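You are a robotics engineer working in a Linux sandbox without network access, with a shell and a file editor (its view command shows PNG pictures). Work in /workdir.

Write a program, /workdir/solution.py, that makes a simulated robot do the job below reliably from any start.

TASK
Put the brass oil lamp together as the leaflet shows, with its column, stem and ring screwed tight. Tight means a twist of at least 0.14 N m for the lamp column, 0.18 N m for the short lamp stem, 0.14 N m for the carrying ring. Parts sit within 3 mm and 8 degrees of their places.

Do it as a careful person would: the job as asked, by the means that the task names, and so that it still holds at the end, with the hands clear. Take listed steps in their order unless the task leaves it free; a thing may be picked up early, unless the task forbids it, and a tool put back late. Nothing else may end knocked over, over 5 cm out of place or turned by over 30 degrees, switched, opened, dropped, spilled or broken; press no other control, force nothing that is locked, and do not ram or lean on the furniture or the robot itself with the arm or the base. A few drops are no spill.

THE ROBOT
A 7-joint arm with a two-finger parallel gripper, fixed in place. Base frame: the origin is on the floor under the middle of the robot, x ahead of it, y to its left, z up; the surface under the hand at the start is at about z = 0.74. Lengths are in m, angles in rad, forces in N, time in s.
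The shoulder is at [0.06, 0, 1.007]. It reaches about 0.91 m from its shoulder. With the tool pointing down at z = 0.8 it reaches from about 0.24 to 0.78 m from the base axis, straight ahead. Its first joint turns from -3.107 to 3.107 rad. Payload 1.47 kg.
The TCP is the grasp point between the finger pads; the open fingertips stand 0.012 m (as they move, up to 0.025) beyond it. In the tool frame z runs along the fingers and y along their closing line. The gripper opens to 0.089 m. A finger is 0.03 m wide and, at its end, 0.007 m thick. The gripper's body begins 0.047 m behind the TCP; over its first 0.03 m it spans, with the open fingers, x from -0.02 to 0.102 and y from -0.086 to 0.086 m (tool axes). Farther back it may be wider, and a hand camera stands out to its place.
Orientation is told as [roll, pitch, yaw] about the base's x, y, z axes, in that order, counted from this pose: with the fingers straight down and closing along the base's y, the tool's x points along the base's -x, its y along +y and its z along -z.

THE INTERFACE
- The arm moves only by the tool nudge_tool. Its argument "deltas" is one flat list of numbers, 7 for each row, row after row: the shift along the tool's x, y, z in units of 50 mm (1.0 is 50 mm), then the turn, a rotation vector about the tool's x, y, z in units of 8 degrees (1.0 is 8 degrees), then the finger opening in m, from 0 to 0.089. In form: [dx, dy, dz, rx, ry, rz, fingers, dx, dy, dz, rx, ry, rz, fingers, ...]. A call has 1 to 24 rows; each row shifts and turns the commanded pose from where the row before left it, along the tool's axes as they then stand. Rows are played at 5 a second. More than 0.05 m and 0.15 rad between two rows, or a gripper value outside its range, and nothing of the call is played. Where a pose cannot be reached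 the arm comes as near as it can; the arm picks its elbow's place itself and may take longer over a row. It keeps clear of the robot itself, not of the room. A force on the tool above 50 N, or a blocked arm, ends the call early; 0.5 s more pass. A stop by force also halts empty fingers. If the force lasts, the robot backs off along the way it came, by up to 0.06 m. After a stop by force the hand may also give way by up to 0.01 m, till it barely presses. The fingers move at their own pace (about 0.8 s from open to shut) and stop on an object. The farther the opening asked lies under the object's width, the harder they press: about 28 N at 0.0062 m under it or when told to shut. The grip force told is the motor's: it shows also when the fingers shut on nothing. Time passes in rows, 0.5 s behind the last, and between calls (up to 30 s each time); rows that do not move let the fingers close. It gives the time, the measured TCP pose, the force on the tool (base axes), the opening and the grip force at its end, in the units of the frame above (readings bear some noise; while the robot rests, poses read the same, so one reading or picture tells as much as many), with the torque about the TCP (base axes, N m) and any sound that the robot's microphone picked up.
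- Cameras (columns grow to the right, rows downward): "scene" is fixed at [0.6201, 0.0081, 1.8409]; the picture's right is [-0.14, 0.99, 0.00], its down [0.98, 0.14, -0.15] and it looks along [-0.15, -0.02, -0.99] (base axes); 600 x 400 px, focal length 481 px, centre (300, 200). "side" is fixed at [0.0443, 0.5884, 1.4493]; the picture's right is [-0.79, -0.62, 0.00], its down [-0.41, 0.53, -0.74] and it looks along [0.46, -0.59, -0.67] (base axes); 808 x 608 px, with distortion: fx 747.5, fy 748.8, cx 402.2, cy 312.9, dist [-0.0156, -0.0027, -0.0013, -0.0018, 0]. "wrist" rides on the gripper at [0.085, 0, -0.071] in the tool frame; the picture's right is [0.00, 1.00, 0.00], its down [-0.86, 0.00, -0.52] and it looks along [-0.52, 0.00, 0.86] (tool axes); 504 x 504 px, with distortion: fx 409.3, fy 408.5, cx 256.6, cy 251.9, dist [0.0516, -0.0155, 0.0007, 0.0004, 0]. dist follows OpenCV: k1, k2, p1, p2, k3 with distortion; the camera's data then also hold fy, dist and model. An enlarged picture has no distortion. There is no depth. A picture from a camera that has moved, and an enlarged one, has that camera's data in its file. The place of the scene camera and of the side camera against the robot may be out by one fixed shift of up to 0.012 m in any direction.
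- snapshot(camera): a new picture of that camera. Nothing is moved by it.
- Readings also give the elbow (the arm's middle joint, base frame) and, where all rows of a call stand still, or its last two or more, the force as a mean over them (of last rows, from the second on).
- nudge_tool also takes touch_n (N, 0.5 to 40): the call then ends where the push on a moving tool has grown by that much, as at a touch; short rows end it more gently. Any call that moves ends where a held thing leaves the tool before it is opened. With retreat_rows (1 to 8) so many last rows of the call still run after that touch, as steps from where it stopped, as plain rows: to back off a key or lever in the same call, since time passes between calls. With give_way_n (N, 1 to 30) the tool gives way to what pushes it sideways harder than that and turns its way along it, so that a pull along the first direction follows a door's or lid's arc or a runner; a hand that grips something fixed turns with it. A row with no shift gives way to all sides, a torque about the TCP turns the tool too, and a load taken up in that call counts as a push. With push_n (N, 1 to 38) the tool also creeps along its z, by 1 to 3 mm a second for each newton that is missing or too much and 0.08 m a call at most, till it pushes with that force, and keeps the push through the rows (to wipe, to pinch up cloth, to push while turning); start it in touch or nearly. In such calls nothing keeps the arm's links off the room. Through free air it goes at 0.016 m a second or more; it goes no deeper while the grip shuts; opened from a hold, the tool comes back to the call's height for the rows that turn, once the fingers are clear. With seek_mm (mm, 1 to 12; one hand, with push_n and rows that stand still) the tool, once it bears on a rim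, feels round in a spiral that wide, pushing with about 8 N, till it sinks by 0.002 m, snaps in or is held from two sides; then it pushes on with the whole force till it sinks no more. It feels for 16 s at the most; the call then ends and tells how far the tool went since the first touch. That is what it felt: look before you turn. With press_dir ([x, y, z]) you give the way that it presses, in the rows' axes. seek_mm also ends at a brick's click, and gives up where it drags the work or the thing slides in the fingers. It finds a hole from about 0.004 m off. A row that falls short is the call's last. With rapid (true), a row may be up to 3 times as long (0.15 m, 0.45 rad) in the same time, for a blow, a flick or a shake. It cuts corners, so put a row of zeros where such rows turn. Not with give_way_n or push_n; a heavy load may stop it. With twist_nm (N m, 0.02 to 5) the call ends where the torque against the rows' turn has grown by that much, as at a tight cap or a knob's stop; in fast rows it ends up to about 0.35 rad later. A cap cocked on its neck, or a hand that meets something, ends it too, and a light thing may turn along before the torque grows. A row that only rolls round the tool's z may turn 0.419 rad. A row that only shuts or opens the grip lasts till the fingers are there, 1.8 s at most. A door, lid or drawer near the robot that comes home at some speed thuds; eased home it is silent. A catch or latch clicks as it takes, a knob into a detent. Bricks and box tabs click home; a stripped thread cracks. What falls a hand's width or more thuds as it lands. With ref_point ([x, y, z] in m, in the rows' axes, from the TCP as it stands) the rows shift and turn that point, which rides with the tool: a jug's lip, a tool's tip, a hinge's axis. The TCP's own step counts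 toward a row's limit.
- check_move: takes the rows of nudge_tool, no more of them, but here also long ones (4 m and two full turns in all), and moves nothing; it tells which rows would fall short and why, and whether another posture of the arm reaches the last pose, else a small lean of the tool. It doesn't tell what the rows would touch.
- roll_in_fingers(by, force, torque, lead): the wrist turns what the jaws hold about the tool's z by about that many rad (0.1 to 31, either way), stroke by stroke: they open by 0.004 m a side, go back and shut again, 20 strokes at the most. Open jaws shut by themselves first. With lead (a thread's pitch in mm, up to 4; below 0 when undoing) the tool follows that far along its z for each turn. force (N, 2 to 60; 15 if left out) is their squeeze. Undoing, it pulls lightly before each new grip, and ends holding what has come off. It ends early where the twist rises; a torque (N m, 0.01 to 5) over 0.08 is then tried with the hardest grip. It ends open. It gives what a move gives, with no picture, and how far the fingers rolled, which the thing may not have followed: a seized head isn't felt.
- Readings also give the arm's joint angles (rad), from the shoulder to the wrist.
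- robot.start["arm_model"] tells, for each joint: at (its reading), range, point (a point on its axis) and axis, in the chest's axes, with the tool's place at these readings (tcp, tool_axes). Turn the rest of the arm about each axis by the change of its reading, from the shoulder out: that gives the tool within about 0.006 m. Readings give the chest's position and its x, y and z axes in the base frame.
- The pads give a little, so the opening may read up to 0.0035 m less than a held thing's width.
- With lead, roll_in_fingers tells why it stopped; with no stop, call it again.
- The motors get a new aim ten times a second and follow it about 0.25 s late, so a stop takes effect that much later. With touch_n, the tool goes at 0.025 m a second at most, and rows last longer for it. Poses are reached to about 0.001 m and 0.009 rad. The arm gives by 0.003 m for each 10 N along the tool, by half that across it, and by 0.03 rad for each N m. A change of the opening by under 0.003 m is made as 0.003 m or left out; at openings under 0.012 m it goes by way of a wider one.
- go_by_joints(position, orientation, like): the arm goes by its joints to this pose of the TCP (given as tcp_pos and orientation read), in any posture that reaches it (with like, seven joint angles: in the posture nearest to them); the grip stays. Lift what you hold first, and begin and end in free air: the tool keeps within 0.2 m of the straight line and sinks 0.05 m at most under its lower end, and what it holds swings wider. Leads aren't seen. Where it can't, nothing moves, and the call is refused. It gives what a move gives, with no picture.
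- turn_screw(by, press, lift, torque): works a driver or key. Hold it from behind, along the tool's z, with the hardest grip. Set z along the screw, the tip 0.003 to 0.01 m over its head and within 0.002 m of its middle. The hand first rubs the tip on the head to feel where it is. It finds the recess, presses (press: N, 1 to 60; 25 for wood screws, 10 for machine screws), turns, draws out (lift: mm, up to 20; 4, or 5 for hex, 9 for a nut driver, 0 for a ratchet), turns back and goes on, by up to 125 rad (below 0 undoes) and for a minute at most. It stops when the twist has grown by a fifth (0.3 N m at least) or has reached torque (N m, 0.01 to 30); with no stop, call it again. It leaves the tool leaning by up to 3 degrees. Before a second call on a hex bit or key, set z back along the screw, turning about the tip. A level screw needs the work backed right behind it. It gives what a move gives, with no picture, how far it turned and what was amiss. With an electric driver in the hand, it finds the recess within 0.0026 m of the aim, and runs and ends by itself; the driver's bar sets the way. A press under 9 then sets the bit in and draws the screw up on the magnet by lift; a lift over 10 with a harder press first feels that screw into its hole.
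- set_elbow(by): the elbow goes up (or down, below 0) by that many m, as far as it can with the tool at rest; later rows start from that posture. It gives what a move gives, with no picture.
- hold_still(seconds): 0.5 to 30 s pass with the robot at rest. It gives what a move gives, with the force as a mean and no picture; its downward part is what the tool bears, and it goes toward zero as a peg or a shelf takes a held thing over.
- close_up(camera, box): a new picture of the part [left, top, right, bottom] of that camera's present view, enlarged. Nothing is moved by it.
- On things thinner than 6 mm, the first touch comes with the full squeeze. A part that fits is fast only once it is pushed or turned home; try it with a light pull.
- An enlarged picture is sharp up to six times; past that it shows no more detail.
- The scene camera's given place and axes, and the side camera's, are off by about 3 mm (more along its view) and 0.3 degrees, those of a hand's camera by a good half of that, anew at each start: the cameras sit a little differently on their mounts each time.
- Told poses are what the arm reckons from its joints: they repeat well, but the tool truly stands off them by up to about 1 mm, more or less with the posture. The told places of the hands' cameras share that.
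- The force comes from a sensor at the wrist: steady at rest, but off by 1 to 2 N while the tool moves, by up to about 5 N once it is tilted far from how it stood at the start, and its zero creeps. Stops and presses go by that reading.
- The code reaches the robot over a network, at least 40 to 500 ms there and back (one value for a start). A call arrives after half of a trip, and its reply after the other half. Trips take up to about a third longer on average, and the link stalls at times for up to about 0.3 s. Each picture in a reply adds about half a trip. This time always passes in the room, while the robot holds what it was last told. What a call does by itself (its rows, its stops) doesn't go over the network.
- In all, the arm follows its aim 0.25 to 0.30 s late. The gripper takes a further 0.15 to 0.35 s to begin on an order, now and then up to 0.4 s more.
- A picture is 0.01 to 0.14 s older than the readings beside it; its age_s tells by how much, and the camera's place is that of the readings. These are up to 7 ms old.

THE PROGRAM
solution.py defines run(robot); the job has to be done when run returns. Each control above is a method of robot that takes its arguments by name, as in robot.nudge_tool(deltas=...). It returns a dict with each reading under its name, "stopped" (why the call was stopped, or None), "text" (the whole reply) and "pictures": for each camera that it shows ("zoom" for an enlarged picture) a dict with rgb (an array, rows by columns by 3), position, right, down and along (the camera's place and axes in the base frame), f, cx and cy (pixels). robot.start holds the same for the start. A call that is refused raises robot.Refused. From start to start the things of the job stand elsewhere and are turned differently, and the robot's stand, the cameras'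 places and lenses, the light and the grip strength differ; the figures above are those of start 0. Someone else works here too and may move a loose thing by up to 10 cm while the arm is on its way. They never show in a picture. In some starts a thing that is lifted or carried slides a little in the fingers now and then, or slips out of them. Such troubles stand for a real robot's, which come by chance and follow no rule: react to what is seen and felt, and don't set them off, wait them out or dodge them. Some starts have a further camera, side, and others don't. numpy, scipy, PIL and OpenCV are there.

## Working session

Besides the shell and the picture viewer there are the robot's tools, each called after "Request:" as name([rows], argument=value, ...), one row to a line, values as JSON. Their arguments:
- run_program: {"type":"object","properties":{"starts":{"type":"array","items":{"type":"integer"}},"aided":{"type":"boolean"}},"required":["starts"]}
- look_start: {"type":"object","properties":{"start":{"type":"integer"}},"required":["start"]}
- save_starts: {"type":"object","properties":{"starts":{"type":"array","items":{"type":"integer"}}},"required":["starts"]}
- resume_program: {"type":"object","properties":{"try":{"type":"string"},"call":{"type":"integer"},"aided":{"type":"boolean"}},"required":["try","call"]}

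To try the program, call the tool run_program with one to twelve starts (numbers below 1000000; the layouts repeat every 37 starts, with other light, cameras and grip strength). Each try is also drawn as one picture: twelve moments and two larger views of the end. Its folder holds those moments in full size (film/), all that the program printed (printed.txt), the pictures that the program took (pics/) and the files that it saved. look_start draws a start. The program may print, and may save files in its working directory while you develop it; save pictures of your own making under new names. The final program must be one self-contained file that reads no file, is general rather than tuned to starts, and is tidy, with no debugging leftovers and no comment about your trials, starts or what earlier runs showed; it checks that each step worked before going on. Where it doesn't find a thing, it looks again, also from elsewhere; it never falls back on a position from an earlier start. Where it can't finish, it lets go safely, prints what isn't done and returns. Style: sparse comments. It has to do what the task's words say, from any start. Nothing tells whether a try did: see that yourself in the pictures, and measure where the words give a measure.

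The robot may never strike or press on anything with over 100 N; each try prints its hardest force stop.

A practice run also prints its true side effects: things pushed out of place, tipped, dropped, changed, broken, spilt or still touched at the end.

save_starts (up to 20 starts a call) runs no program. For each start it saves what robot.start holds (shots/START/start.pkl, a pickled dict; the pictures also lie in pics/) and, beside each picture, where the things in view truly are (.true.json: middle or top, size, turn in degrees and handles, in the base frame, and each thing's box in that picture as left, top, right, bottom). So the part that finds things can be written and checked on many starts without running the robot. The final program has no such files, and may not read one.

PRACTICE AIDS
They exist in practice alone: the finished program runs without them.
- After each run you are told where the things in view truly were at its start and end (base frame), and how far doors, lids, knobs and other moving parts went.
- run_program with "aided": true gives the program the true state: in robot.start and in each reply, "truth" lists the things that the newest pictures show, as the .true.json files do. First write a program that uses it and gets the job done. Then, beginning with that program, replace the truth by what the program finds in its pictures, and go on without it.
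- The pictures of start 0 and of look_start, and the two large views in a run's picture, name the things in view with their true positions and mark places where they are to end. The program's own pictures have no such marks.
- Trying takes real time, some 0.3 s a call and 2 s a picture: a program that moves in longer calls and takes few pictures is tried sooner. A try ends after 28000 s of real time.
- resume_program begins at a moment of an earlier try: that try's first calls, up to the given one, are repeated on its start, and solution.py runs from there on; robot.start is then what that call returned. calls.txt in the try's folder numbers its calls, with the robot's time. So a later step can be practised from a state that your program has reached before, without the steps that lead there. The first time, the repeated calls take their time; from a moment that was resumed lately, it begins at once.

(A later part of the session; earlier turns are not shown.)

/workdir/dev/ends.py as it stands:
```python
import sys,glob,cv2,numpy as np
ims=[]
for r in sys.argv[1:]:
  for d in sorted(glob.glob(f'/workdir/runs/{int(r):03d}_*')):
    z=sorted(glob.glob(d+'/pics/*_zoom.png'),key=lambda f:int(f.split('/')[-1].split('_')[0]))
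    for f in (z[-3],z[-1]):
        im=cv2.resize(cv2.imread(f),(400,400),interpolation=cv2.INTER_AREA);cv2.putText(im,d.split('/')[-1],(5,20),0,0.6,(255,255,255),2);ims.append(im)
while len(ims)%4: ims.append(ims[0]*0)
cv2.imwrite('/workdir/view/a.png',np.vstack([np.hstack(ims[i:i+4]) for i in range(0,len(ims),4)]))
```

Request:
run_program(starts=[423,424,425,426,427,428,429,430,431,432,433,434], aided=false)

```text
start 423: the program ran to its end; ended at 943 s after 679 calls; force stops 0; side effects: none; picture: runs/094_start423/film.png
truly, at the start (base frame, m): lamp foot middle [0.393, -0.155, 0.762], turned -171.0 degrees; four-beaked oil font middle [0.61, -0.093, 0.758], turned 9.0 degrees; wick holder middle [0.495, 0.095, 0.758], turned -17.0 degrees; wick holder middle [0.489, 0.279, 0.758], turned 60.0 degrees; wick holder middle [0.367, -0.019, 0.758], turned 118.0 degrees; wick holder middle [0.461, -0.031, 0.758], turned 72.0 degrees; font lid middle [0.39, 0.082, 0.75], turned 113.0 degrees; lamp shade middle [0.394, -0.302, 0.793], turned -92.0 degrees; lamp shade middle [0.39, -0.391, 0.793], turned -92.0 degrees; lamp column middle [0.556, -0.26, 0.756], turned 104.0 degrees; short lamp stem middle [0.673, -0.404, 0.754], turned -17.0 degrees; carrying ring middle [0.541, -0.553, 0.748], turned -5.0 degrees; wick block middle [0.59, 0.13, 0.749], turned -90.0 degrees
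truly, at the end (base frame, m): lamp foot middle [0.393, -0.155, 0.762], turned -172.0 degrees; four-beaked oil font middle [0.393, -0.156, 0.85], turned 51.0 degrees; wick holder middle [0.471, -0.149, 0.875], turned -46.0 degrees; wick holder middle [0.316, -0.164, 0.875], turned -26.0 degrees; wick holder middle [0.385, -0.079, 0.875], turned 111.0 degrees; wick holder middle [0.401, -0.234, 0.875], turned 46.0 degrees; font lid middle [0.393, -0.155, 0.876], turned -159.0 degrees; lamp shade middle [0.435, -0.105, 0.9], turned -38.0 degrees; lamp shade middle [0.351, -0.208, 0.9], turned 141.0 degrees; lamp column middle [0.393, -0.155, 0.835], turned 55.0 degrees; short lamp stem middle [0.393, -0.155, 0.917], turned -21.0 degrees; carrying ring middle [0.393, -0.155, 0.969], turned 155.0 degrees; shade block middle [0.392, -0.346, 0.751], turned -92.0 degrees
The column is tight at 0.24 N m.
Setback: the lid slipped out of the fingers.
The stem is tight at 0.32 N m.
The ring is tight at 0.31 N m.
Setback: the wick holder slipped out of the fingers.

start 424: the program ran to its end; ended at 746 s after 536 calls; force stops 0; side effects: none; picture: runs/094_start424/film.png
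truly, at the start (base frame, m): lamp foot middle [0.471, -0.276, 0.762], turned -121.0 degrees; four-beaked oil font middle [0.436, -0.087, 0.758], turned -179.0 degrees; wick holder middle [0.413, 0.033, 0.758], turned -68.0 degrees; wick holder middle [0.743, 0.047, 0.758], turned -151.0 degrees; wick holder middle [0.64, -0.091, 0.758], turned -153.0 degrees; wick holder middle [0.681, -0.265, 0.758], turned 61.0 degrees; font lid middle [0.42, 0.158, 0.75], turned -95.0 degrees; lamp shade middle [0.328, -0.434, 0.793], turned -63.0 degrees; lamp shade middle [0.369, -0.514, 0.793], turned -63.0 degrees; lamp column middle [0.526, -0.473, 0.757], turned -81.0 degrees; short lamp stem middle [0.568, -0.438, 0.754], turned -101.0 degrees; carrying ring middle [0.654, -0.385, 0.748], turned -14.0 degrees; wick block middle [0.59, 0.03, 0.749], turned -90.0 degrees
truly, at the end (base frame, m): lamp foot middle [0.47, -0.276, 0.762], turned -121.0 degrees; four-beaked oil font middle [0.471, -0.276, 0.85], turned -125.0 degrees; wick holder middle [0.393, -0.288, 0.875], turned -113.0 degrees; wick holder middle [0.458, -0.199, 0.875], turned -177.0 degrees; wick holder middle [0.483, -0.353, 0.875], turned -160.0 degrees; wick holder middle [0.548, -0.263, 0.875], turned 55.0 degrees; font lid middle [0.47, -0.275, 0.876], turned -160.0 degrees; lamp shade middle [0.433, -0.329, 0.9], turned -35.0 degrees; lamp shade middle [0.508, -0.223, 0.9], turned 145.0 degrees; lamp column middle [0.47, -0.276, 0.835], turned 60.0 degrees; short lamp stem middle [0.47, -0.276, 0.917], turned 83.0 degrees; carrying ring middle [0.47, -0.276, 0.969], turned -65.0 degrees; shade block middle [0.348, -0.473, 0.751], turned -63.0 degrees
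The column is tight at 0.25 N m.
The stem is tight at 0.35 N m.
The ring is tight at 0.31 N m.

start 425: the program ran to its end; ended at 735 s after 537 calls; force stops 0; side effects: none; picture: runs/094_start425/film.png
truly, at the start (base frame, m): lamp foot middle [0.534, 0.162, 0.762], turned -11.0 degrees; four-beaked oil font middle [0.292, 0.359, 0.758], turned 140.0 degrees; wick holder middle [0.471, 0.351, 0.758], turned 106.0 degrees; wick holder middle [0.367, 0.44, 0.758], turned 0.0 degrees; wick holder middle [0.458, 0.6, 0.758], turned 42.0 degrees; wick holder middle [0.591, 0.406, 0.758], turned 68.0 degrees; font lid middle [0.192, 0.539, 0.75], turned 104.0 degrees; lamp shade middle [0.635, 0.022, 0.793], turned -20.0 degrees; lamp shade middle [0.72, -0.009, 0.793], turned -20.0 degrees; lamp column middle [0.854, 0.084, 0.769], turned -42.0 degrees; short lamp stem middle [0.786, -0.059, 0.754], turned 26.0 degrees; carrying ring middle [0.627, -0.103, 0.748], turned -124.0 degrees; shade block middle [0.678, 0.007, 0.751], turned -20.0 degrees
truly, at the end (base frame, m): lamp foot middle [0.534, 0.162, 0.762], turned -11.0 degrees; four-beaked oil font middle [0.535, 0.162, 0.85], turned 84.0 degrees; wick holder middle [0.485, 0.223, 0.875], turned 111.0 degrees; wick holder middle [0.595, 0.212, 0.875], turned -36.0 degrees; wick holder middle [0.474, 0.113, 0.875], turned -14.0 degrees; wick holder middle [0.584, 0.102, 0.875], turned 55.0 degrees; font lid middle [0.535, 0.162, 0.876], turned 32.0 degrees; lamp shade middle [0.528, 0.097, 0.9], turned -6.0 degrees; lamp shade middle [0.541, 0.228, 0.9], turned 174.0 degrees; lamp column middle [0.534, 0.162, 0.835], turned -16.0 degrees; short lamp stem middle [0.534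, 0.162, 0.917], turned 45.0 degrees; carrying ring middle [0.534, 0.162, 0.969], turned -170.0 degrees; shade block middle [0.677, 0.007, 0.751], turned -20.0 degrees
The column is tight at 0.25 N m.
The stem is tight at 0.32 N m.
The ring is tight at 0.48 N m.

start 426: the program ran to its end; ended at 869 s after 581 calls; force stops 0; side effects: none; picture: runs/094_start426/film.png
truly, at the start (base frame, m): lamp foot middle [0.455, -0.011, 0.762], turned 71.0 degrees; four-beaked oil font middle [0.411, 0.188, 0.758], turned -90.0 degrees; wick holder middle [0.384, 0.328, 0.758], turned 6.0 degrees; wick holder middle [0.615, 0.045, 0.758], turned -47.0 degrees; wick holder middle [0.608, 0.18, 0.758], turned -138.0 degrees; wick holder middle [0.455, 0.325, 0.758], turned 55.0 degrees; font lid middle [0.596, 0.426, 0.75], turned 122.0 degrees; lamp shade middle [0.285, -0.19, 0.793], turned -84.0 degrees; lamp shade middle [0.295, -0.279, 0.793], turned -84.0 degrees; lamp column middle [0.609, -0.065, 0.756], turned 153.0 degrees; short lamp stem middle [0.441, -0.387, 0.754], turned 20.0 degrees; carrying ring middle [0.462, -0.282, 0.748], turned 80.0 degrees; peg board middle [0.538, -0.346, 0.751], turned -81.0 degrees; shade block middle [0.29, -0.235, 0.751], turned -84.0 degrees
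truly, at the end (base frame, m): lamp foot middle [0.455, -0.012, 0.762], turned 70.0 degrees; four-beaked oil font middle [0.454, -0.012, 0.85], turned -97.0 degrees; wick holder middle [0.515, 0.037, 0.875], turned -71.0 degrees; wick holder middle [0.393, -0.06, 0.875], turned 141.0 degrees; wick holder middle [0.405, 0.05, 0.875], turned -168.0 degrees; wick holder middle [0.503, -0.073, 0.875], turned -1.0 degrees; font lid middle [0.455, -0.012, 0.876], turned 70.0 degrees; lamp shade middle [0.462, 0.054, 0.9], turned -7.0 degrees; lamp shade middle [0.446, -0.077, 0.9], turned 173.0 degrees; lamp column middle [0.455, -0.012, 0.835], turned 43.0 degrees; short lamp stem middle [0.455, -0.012, 0.917], turned 51.0 degrees; carrying ring middle [0.455, -0.012, 0.969], turned 179.0 degrees; shade block middle [0.29, -0.234, 0.751], turned -83.0 degrees; peg board middle [0.538, -0.346, 0.751], turned -81.0 degrees
Setback: the column slipped out of the fingers.
The column is tight at 0.24 N m.
The stem is tight at 0.33 N m.
The ring is tight at 0.31 N m.
Setback: the shade has shifted in the fingers.

start 427: the program ran to its end; ended at 846 s after 588 calls; force stops 0; side effects: none; picture: runs/094_start427/film.png
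truly, at the start (base frame, m): lamp foot middle [0.54, 0.397, 0.762], turned -124.0 degrees; four-beaked oil font middle [0.281, 0.329, 0.758], turned 154.0 degrees; wick holder middle [0.29, 0.479, 0.758], turned -28.0 degrees; wick holder middle [0.479, 0.517, 0.758], turned 42.0 degrees; wick holder middle [0.394, 0.466, 0.758], turned -101.0 degrees; wick holder middle [0.403, 0.647, 0.758], turned -85.0 degrees; font lid middle [0.014, 0.666, 0.75], turned -166.0 degrees; lamp shade middle [0.565, 0.192, 0.793], turned -57.0 degrees; lamp shade middle [0.614, 0.117, 0.793], turned -57.0 degrees; lamp column middle [0.672, 0.338, 0.755], turned -130.0 degrees; short lamp stem middle [0.543, 0.135, 0.759], turned -84.0 degrees; carrying ring middle [0.722, 0.024, 0.748], turned 28.0 degrees; wick block middle [0.29, 0.615, 0.749], turned -45.0 degrees; leaflet middle [0.614, 0.616, 0.873], turned -46.0 degrees
truly, at the end (base frame, m): lamp foot middle [0.488, 0.327, 0.762], turned -126.0 degrees; four-beaked oil font middle [0.489, 0.327, 0.85], turned 48.0 degrees; wick holder middle [0.493, 0.249, 0.875], turned -61.0 degrees; wick holder middle [0.566, 0.332, 0.875], turned 31.0 degrees; wick holder middle [0.484, 0.405, 0.875], turned -113.0 degrees; wick holder middle [0.411, 0.323, 0.875], turned -96.0 degrees; font lid middle [0.488, 0.328, 0.876], turned 122.0 degrees; lamp shade middle [0.532, 0.376, 0.9], turned -42.0 degrees; lamp shade middle [0.445, 0.278, 0.9], turned -42.0 degrees; lamp column middle [0.488, 0.327, 0.835], turned 147.0 degrees; short lamp stem middle [0.488, 0.327, 0.917], turned -22.0 degrees; carrying ring middle [0.488, 0.327, 0.969], turned 27.0 degrees; shade block middle [0.589, 0.154, 0.751], turned -57.0 degrees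; peg board middle [0.679, 0.184, 0.751], turned -45.0 degrees
Setback: the column has shifted in the fingers.
The column is tight at 0.24 N m.
The stem is tight at 0.32 N m.
The ring is tight at 0.40 N m.

start 428: the program ran to its end; ended at 952 s after 574 calls; force stops 0; side effects: none; picture: runs/094_start428/film.png
truly, at the start (base frame, m): lamp foot middle [0.578, 0.407, 0.762], turned 82.0 degrees; four-beaked oil font middle [0.225, 0.451, 0.758], turned -76.0 degrees; wick holder middle [0.482, 0.501, 0.758], turned 86.0 degrees; wick holder middle [0.355, 0.756, 0.758], turned -157.0 degrees; wick holder middle [0.492, 0.56, 0.758], turned 61.0 degrees; wick holder middle [0.423, 0.219, 0.758], turned -93.0 degrees; font lid middle [0.197, 0.693, 0.75], turned 115.0 degrees; lamp shade middle [0.59, 0.131, 0.793], turned -45.0 degrees; lamp shade middle [0.654, 0.067, 0.793], turned -45.0 degrees; lamp column middle [0.57, 0.205, 0.756], turned -108.0 degrees; short lamp stem middle [0.523, 0.112, 0.753], turned -130.0 degrees; carrying ring middle [0.651, 0.166, 0.748], turned -98.0 degrees
truly, at the end (base frame, m): lamp foot middle [0.439, 0.363, 0.762], turned 83.0 degrees; four-beaked oil font middle [0.439, 0.363, 0.85], turned -7.0 degrees; wick holder middle [0.501, 0.411, 0.875], turned 78.0 degrees; wick holder middle [0.487, 0.302, 0.875], turned -79.0 degrees; wick holder middle [0.392, 0.425, 0.875], turned 74.0 degrees; wick holder middle [0.377, 0.316, 0.875], turned -80.0 degrees; font lid middle [0.439, 0.364, 0.876], turned 78.0 degrees; lamp shade middle [0.505, 0.355, 0.9], turned -97.0 degrees; lamp shade middle [0.373, 0.372, 0.9], turned -98.0 degrees; lamp column middle [0.439, 0.363, 0.835],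 turned 114.0 degrees; short lamp stem middle [0.439, 0.363, 0.917], turned 142.0 degrees; carrying ring middle [0.439, 0.363, 0.969], turned -171.0 degrees; shade block middle [0.622, 0.099, 0.751], turned -45.0 degrees
The column is tight at 0.24 N m.
The stem is tight at 0.33 N m.
The ring is tight at 0.42 N m.
Setback: the shade has shifted in the fingers.

start 429: the program ran to its end; ended at 845 s after 589 calls; force stops 0; side effects: none; picture: runs/094_start429/film.png
truly, at the start (base frame, m): lamp foot middle [0.357, -0.158, 0.762], turned -14.0 degrees; four-beaked oil font middle [0.319, 0.034, 0.758], turned -96.0 degrees; wick holder middle [0.604, 0.006, 0.758], turned 125.0 degrees; wick holder middle [0.607, -0.031, 0.758], turned 83.0 degrees; wick holder middle [0.413, 0.149, 0.758], turned -41.0 degrees; wick holder middle [0.492, -0.16, 0.758], turned 39.0 degrees; font lid middle [0.464, 0.298, 0.75], turned 60.0 degrees; lamp shade middle [0.379, -0.38, 0.793], turned -97.0 degrees; lamp shade middle [0.368, -0.469, 0.793], turned -97.0 degrees; lamp column middle [0.552, -0.407, 0.756], turned 4.0 degrees; short lamp stem middle [0.369, -0.301, 0.753], turned -133.0 degrees; carrying ring middle [0.492, -0.502, 0.755], turned 98.0 degrees; wick block middle [0.54, 0.08, 0.749], turned -90.0 degrees
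truly, at the end (base frame, m): lamp foot middle [0.357, -0.157, 0.762], turned -14.0 degrees; four-beaked oil font middle [0.357, -0.157, 0.85], turned -129.0 degrees; wick holder middle [0.349, -0.079, 0.875], turned 116.0 degrees; wick holder middle [0.279, -0.165, 0.875], turned -67.0 degrees; wick holder middle [0.434, -0.148, 0.875], turned -130.0 degrees; wick holder middle [0.365, -0.234, 0.875], turned -10.0 degrees; font lid middle [0.356, -0.157, 0.876], turned -17.0 degrees; lamp shade middle [0.315, -0.208, 0.9], turned -39.0 degrees; lamp shade middle [0.398, -0.105, 0.9], turned 141.0 degrees; lamp column middle [0.357, -0.157, 0.835], turned -5.0 degrees; short lamp stem middle [0.357, -0.157, 0.917], turned -71.0 degrees; carrying ring middle [0.357, -0.157, 0.969], turned -139.0 degrees; shade block middle [0.374, -0.424, 0.751], turned -97.0 degrees
The column is tight at 0.19 N m.
The stem is tight at 0.35 N m.
The ring is tight at 0.32 N m.

start 430: the program ran to its end; ended at 886 s after 638 calls; force stops 0; side effects: none; picture: runs/094_start430/film.png
truly, at the start (base frame, m): lamp foot middle [0.536, 0.169, 0.762], turned 105.0 degrees; four-beaked oil font middle [0.318, 0.33, 0.758], turned -56.0 degrees; wick holder middle [0.221, 0.383, 0.758], turned 51.0 degrees; wick holder middle [0.49, 0.501, 0.758], turned -24.0 degrees; wick holder middle [0.368, 0.118, 0.758], turned 170.0 degrees; wick holder middle [0.575, 0.313, 0.758], turned -135.0 degrees; font lid middle [0.253, 0.468, 0.75], turned 142.0 degrees; lamp shade middle [0.687, 0.01, 0.793], turned -47.0 degrees; lamp shade middle [0.748, -0.055, 0.793], turned -47.0 degrees; lamp column middle [0.725, -0.135, 0.756], turned -107.0 degrees; short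 lamp stem middle [0.592, -0.028, 0.753], turned -134.0 degrees; carrying ring middle [0.908, 0.065, 0.748], turned 159.0 degrees; wick block middle [0.396, 0.509, 0.749], turned -45.0 degrees; leaflet middle [0.817, 0.424, 0.873], turned -51.0 degrees
truly, at the end (base frame, m): lamp foot middle [0.535, 0.17, 0.762], turned 105.0 degrees; four-beaked oil font middle [0.534, 0.169, 0.85], turned -51.0 degrees; wick holder middle [0.527, 0.092, 0.875], turned -3.0 degrees; wick holder middle [0.612, 0.162, 0.875], turned -35.0 degrees; wick holder middle [0.542, 0.247, 0.875], turned -171.0 degrees; wick holder middle [0.457, 0.178, 0.875], turned -147.0 degrees; font lid middle [0.535, 0.17, 0.876], turned 91.0 degrees; lamp shade middle [0.493, 0.221, 0.9], turned 39.0 degrees; lamp shade middle [0.576, 0.118, 0.9], turned -141.0 degrees; lamp column middle [0.535, 0.17, 0.835], turned 86.0 degrees; short lamp stem middle [0.535, 0.17, 0.917], turned -115.0 degrees; carrying ring middle [0.535, 0.17, 0.969], turned 5.0 degrees; shade block middle [0.717, -0.023, 0.751], turned -47.0 degrees
The column is tight at 0.24 N m.
Setback: the font is not where it was.
The stem is tight at 0.30 N m.
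Setback: the fingers missed the ring.
The ring is tight at 0.31 N m.
Setback: the shade has shifted in the fingers.

start 431: the program ran to its end; ended at 1018 s after 604 calls; force stops 0; side effects: none; picture: runs/094_start431/film.png
truly, at the start (base frame, m): lamp foot middle [0.554, 0.306, 0.762], turned -127.0 degrees; four-beaked oil font middle [0.332, 0.25, 0.758], turned -151.0 degrees; wick holder middle [0.494, 0.501, 0.758], turned -73.0 degrees; wick holder middle [0.448, 0.37, 0.758], turned 28.0 degrees; wick holder middle [0.509, 0.451, 0.758], turned -24.0 degrees; wick holder middle [0.291, 0.471, 0.758], turned -114.0 degrees; font lid middle [0.166, 0.585, 0.75], turned -107.0 degrees; lamp shade middle [0.621, -0.037, 0.793], turned -23.0 degrees; lamp shade middle [0.704, -0.072, 0.793], turned -23.0 degrees; lamp column middle [0.62, 0.166, 0.756], turned 135.0 degrees; short lamp stem middle [0.781, 0.005, 0.754], turned 61.0 degrees; carrying ring middle [0.819, -0.066, 0.748], turned 57.0 degrees
truly, at the end (base frame, m): lamp foot middle [0.551, 0.303, 0.762], turned -127.0 degrees; four-beaked oil font middle [0.552, 0.303, 0.85], turned -98.0 degrees; wick holder middle [0.614, 0.351, 0.875], turned -130.0 degrees; wick holder middle [0.489, 0.256, 0.875], turned 11.0 degrees; wick holder middle [0.599, 0.242, 0.875], turned -40.0 degrees; wick holder middle [0.505, 0.365, 0.875], turned -132.0 degrees; font lid middle [0.551, 0.304, 0.876], turned -158.0 degrees; lamp shade middle [0.543, 0.238, 0.9], turned -8.0 degrees; lamp shade middle [0.56, 0.369, 0.9], turned 173.0 degrees; lamp column middle [0.551, 0.303, 0.835], turned -83.0 degrees; short lamp stem middle [0.551, 0.303, 0.917], turned -28.0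 degrees; carrying ring middle [0.551, 0.303, 0.969], turned -177.0 degrees
The column is tight at 0.24 N m.
The stem is tight at 0.25 N m.
The ring is tight at 0.33 N m.

start 432: the program ran to its end; ended at 997 s after 586 calls; force stops 0; side effects: none; picture: runs/094_start432/film.png
truly, at the start (base frame, m): lamp foot middle [0.516, 0.244, 0.762], turned 65.0 degrees; four-beaked oil font middle [0.384, 0.375, 0.758], turned -140.0 degrees; wick holder middle [0.475, 0.631, 0.758], turned -29.0 degrees; wick holder middle [0.233, 0.673, 0.758], turned -160.0 degrees; wick holder middle [0.592, 0.383, 0.758], turned -39.0 degrees; wick holder middle [0.373, 0.52, 0.758], turned -168.0 degrees; font lid middle [0.209, 0.52, 0.75], turned 163.0 degrees; lamp shade middle [0.651, 0.146, 0.793], turned -71.0 degrees; lamp shade middle [0.68, 0.061, 0.793], turned -71.0 degrees; lamp column middle [0.563, 0.017, 0.756], turned 173.0 degrees; short lamp stem middle [0.867, -0.006, 0.754], turned -127.0 degrees; carrying ring middle [0.866, 0.163, 0.753], turned 110.0 degrees; wick block middle [0.396, 0.58, 0.749], turned -45.0 degrees
truly, at the end (base frame, m): lamp foot middle [0.518, 0.241, 0.762], turned 63.0 degrees; four-beaked oil font middle [0.518, 0.242, 0.85], turned 69.0 degrees; wick holder middle [0.447, 0.21, 0.875], turned -79.0 degrees; wick holder middle [0.551, 0.17, 0.875], turned 150.0 degrees; wick holder middle [0.589, 0.274, 0.875], turned -51.0 degrees; wick holder middle [0.486, 0.312, 0.875], turned 142.0 degrees; font lid middle [0.518, 0.242, 0.876], turned 111.0 degrees; lamp shade middle [0.541, 0.304, 0.9], turned -21.0 degrees; lamp shade middle [0.494, 0.18, 0.9], turned 159.0 degrees; lamp column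 middle [0.518, 0.241, 0.835], turned 122.0 degrees; short lamp stem middle [0.518, 0.241, 0.917], turned -56.0 degrees; carrying ring middle [0.518, 0.241, 0.969], turned -174.0 degrees; shade block middle [0.665, 0.103, 0.751], turned -71.0 degrees
The column is tight at 0.25 N m.
The stem is tight at 0.30 N m.
The ring is tight at 0.31 N m.

start 433: the program ran to its end; ended at 1007 s after 638 calls; force stops 0; side effects: none; picture: runs/094_start433/film.png
truly, at the start (base frame, m): lamp foot middle [0.466, 0.339, 0.762], turned -39.0 degrees; four-beaked oil font middle [0.252, 0.442, 0.758], turned 113.0 degrees; wick holder middle [0.578, 0.43, 0.758], turned -38.0 degrees; wick holder middle [0.44, 0.51, 0.758], turned 149.0 degrees; wick holder middle [0.535, 0.513, 0.758], turned -85.0 degrees; wick holder middle [0.503, 0.471, 0.758], turned -44.0 degrees; font lid middle [0.244, 0.733, 0.75], turned -137.0 degrees; lamp shade middle [0.496, 0.094, 0.793], turned -34.0 degrees; lamp shade middle [0.571, 0.044, 0.793], turned -34.0 degrees; lamp column middle [0.509, 0.198, 0.756], turned -141.0 degrees; short lamp stem middle [0.583, 0.111, 0.754], turned -20.0 degrees; carrying ring middle [0.803, 0.028, 0.748], turned 79.0 degrees; wick block middle [0.361, 0.615, 0.749], turned -45.0 degrees
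truly, at the end (base frame, m): lamp foot middle [0.466, 0.339, 0.762], turned -39.0 degrees; four-beaked oil font middle [0.466, 0.339, 0.85], turned -99.0 degrees; wick holder middle [0.511, 0.276, 0.875], turned -19.0 degrees; wick holder middle [0.419, 0.402, 0.875], turned 150.0 degrees; wick holder middle [0.403, 0.293, 0.875], turned -143.0 degrees; wick holder middle [0.529, 0.385, 0.875], turned -43.0 degrees; font lid middle [0.466, 0.339, 0.876], turned -175.0 degrees; lamp shade middle [0.476, 0.405, 0.9], turned -9.0 degrees; lamp shade middle [0.455, 0.274, 0.9], turned 171.0 degrees; lamp column middle [0.466, 0.339, 0.835], turned -82.0 degrees; short lamp stem middle [0.466, 0.339, 0.917], turned -44.0 degrees; carrying ring middle [0.466, 0.339, 0.969], turned -155.0 degrees; shade block middle [0.533, 0.068, 0.751], turned -34.0 degrees
The column is tight at 0.23 N m.
Setback: the hand met something on its way to the font.
Setback: the font has shifted in the fingers.
Setback: the stem has shifted in the fingers.
The stem is tight at 0.31 N m.
Setback: the ring slipped out of the fingers.
The ring is tight at 0.55 N m.
Setback: the shade has shifted in the fingers.
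Setback: the shade does not go in.
Setback: the shade has shifted in the fingers.

start 434: the program ran to its end; ended at 1012 s after 602 calls; force stops 0; side effects: none; picture: runs/094_start434/film.png
truly, at the start (base frame, m): lamp foot middle [0.53, 0.232, 0.762], turned 2.0 degrees; four-beaked oil font middle [0.268, 0.423, 0.758], turned 159.0 degrees; wick holder middle [0.594, 0.44, 0.758], turned 167.0 degrees; wick holder middle [0.119, 0.541, 0.758], turned 180.0 degrees; wick holder middle [0.495, 0.489, 0.758], turned 27.0 degrees; wick holder middle [0.701, 0.286, 0.758], turned -64.0 degrees; font lid middle [0.428, 0.635, 0.75], turned -118.0 degrees; lamp shade middle [0.584, -0.045, 0.793], turned -22.0 degrees; lamp shade middle [0.668, -0.079, 0.793], turned -22.0 degrees; lamp column middle [0.71, 0.059, 0.756], turned -146.0 degrees; short lamp stem middle [0.852, 0.169, 0.754], turned 64.0 degrees; carrying ring middle [0.701, 0.156, 0.752], turned 104.0 degrees; wick block middle [0.396, 0.509, 0.749], turned -45.0 degrees
truly, at the end (base frame, m): lamp foot middle [0.53, 0.232, 0.762], turned 1.0 degrees; four-beaked oil font middle [0.531, 0.233, 0.85], turned 66.0 degrees; wick holder middle [0.559, 0.16, 0.875], turned 112.0 degrees; wick holder middle [0.503, 0.306, 0.875], turned 125.0 degrees; wick holder middle [0.604, 0.261, 0.875], turned -27.0 degrees; wick holder middle [0.458, 0.205, 0.875], turned -56.0 degrees; font lid middle [0.53, 0.232, 0.876], turned -157.0 degrees; lamp shade middle [0.503, 0.172, 0.9], turned -24.0 degrees; lamp shade middle [0.558, 0.293, 0.9], turned 156.0 degrees; lamp column middle [0.53, 0.232, 0.835], turned -52.0 degrees; short lamp stem middle [0.53, 0.232, 0.917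], turned -37.0 degrees; carrying ring middle [0.53, 0.232, 0.969], turned -167.0 degrees; shade block middle [0.626, -0.062, 0.751], turned -22.0 degrees
The column is tight at 0.22 N m.
Setback: the font slipped out of the fingers.
Setback: the font has shifted in the fingers.
Setback: the stem has shifted in the fingers.
The stem is tight at 0.31 N m.
Setback: the ring has shifted in the fingers.
The ring is tight at 0.36 N m.
```

```bash
cd /workdir && cp solution.py dev/tmp/final_094.py && python3 dev/ends.py 094 && sed -n 372,428p solution.py
```

```text
        ray = v @ self.C[:3, :2].T + self.C[:3, 2]
        return self.eye + ray * (height - self.eye[2]) / np.minimum(ray[..., 2:], -0.2)

    def shows(self, points):
        u, v = np.round(self.project(points)).astype(int).T
        h, w = self.seen.shape
        return (u > 1) & (u < w - 2) & (v > 1) & (v < h - 2) & (self.seen[v.clip(0, h - 1), u.clip(0, w - 1)] > 0)

    def mask(self, pieces, T=np.eye(4)):
        mask = np.zeros(self.seen.shape, np.uint8)
        for piece in pieces:
            fill(mask, self.project(apply(T, piece)))
        return mask

    def blank(self, pieces, T=np.eye(4), border=2):
        self.seen[grow(self.mask(pieces, T), border) > 0] = 0

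    def smooth(self, sigma):
        sigma = round(2 * sigma) / 2
        if sigma not in self.blurred:
            self.blurred[sigma] = cv2.GaussianBlur(self.rgb.astype(np.float32), (0, 0), max(sigma, 0.7))
        return self.blurred[sigma]


def fill(mask, pixels):
    cv2.fillConvexPoly(mask, cv2.convexHull(np.round(pixels * 8).astype(np.int32)), 1, shift=3)


def disc(radius):
    return cv2.getStructuringElement(cv2.MORPH_ELLIPSE, (2 * radius + 1, 2 * radius + 1))


def grow(mask, radius):
    return cv2.dilate(mask, disc(radius))


def ramp(value, low, high):
    return np.clip((value - low) / (high - low), 0, 1)


def yellowness(rgb):
    r, g, b = np.moveaxis(np.asarray(rgb, np.float32), -1, 0)
    return (r + g - 2 * b) / (r + g + 2 * b + 12)


def likeness(rgb, colour):
    """From 0 to 1: how much each pixel looks like this material."""
    r, g, b = np.moveaxis(np.asarray(rgb, np.float32), -1, 0)
    yellow, red = yellowness(rgb), (r - g) / (r + g + 12)
    if colour == 'brass':
        return ramp(yellow + 0.3 * np.maximum(0.17 - red, 0) * (yellow > 0.2), 0.38, 0.54)
    if colour == 'small brass':
        return np.maximum(ramp(yellow, 0.2, 0.36), likeness(rgb, 'paper') * ramp(b, 110, 150))
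    if colour == 'wood':
        return ramp(yellow, 0.08, 0.18) * ramp(-yellow, -0.54, -0.42) * ramp(red, 0.0, 0.06)
    if colour == 'table':
        return ramp(-red, 0.03, 0.09) * ramp(-yellow, -0.3, -0.2)
```

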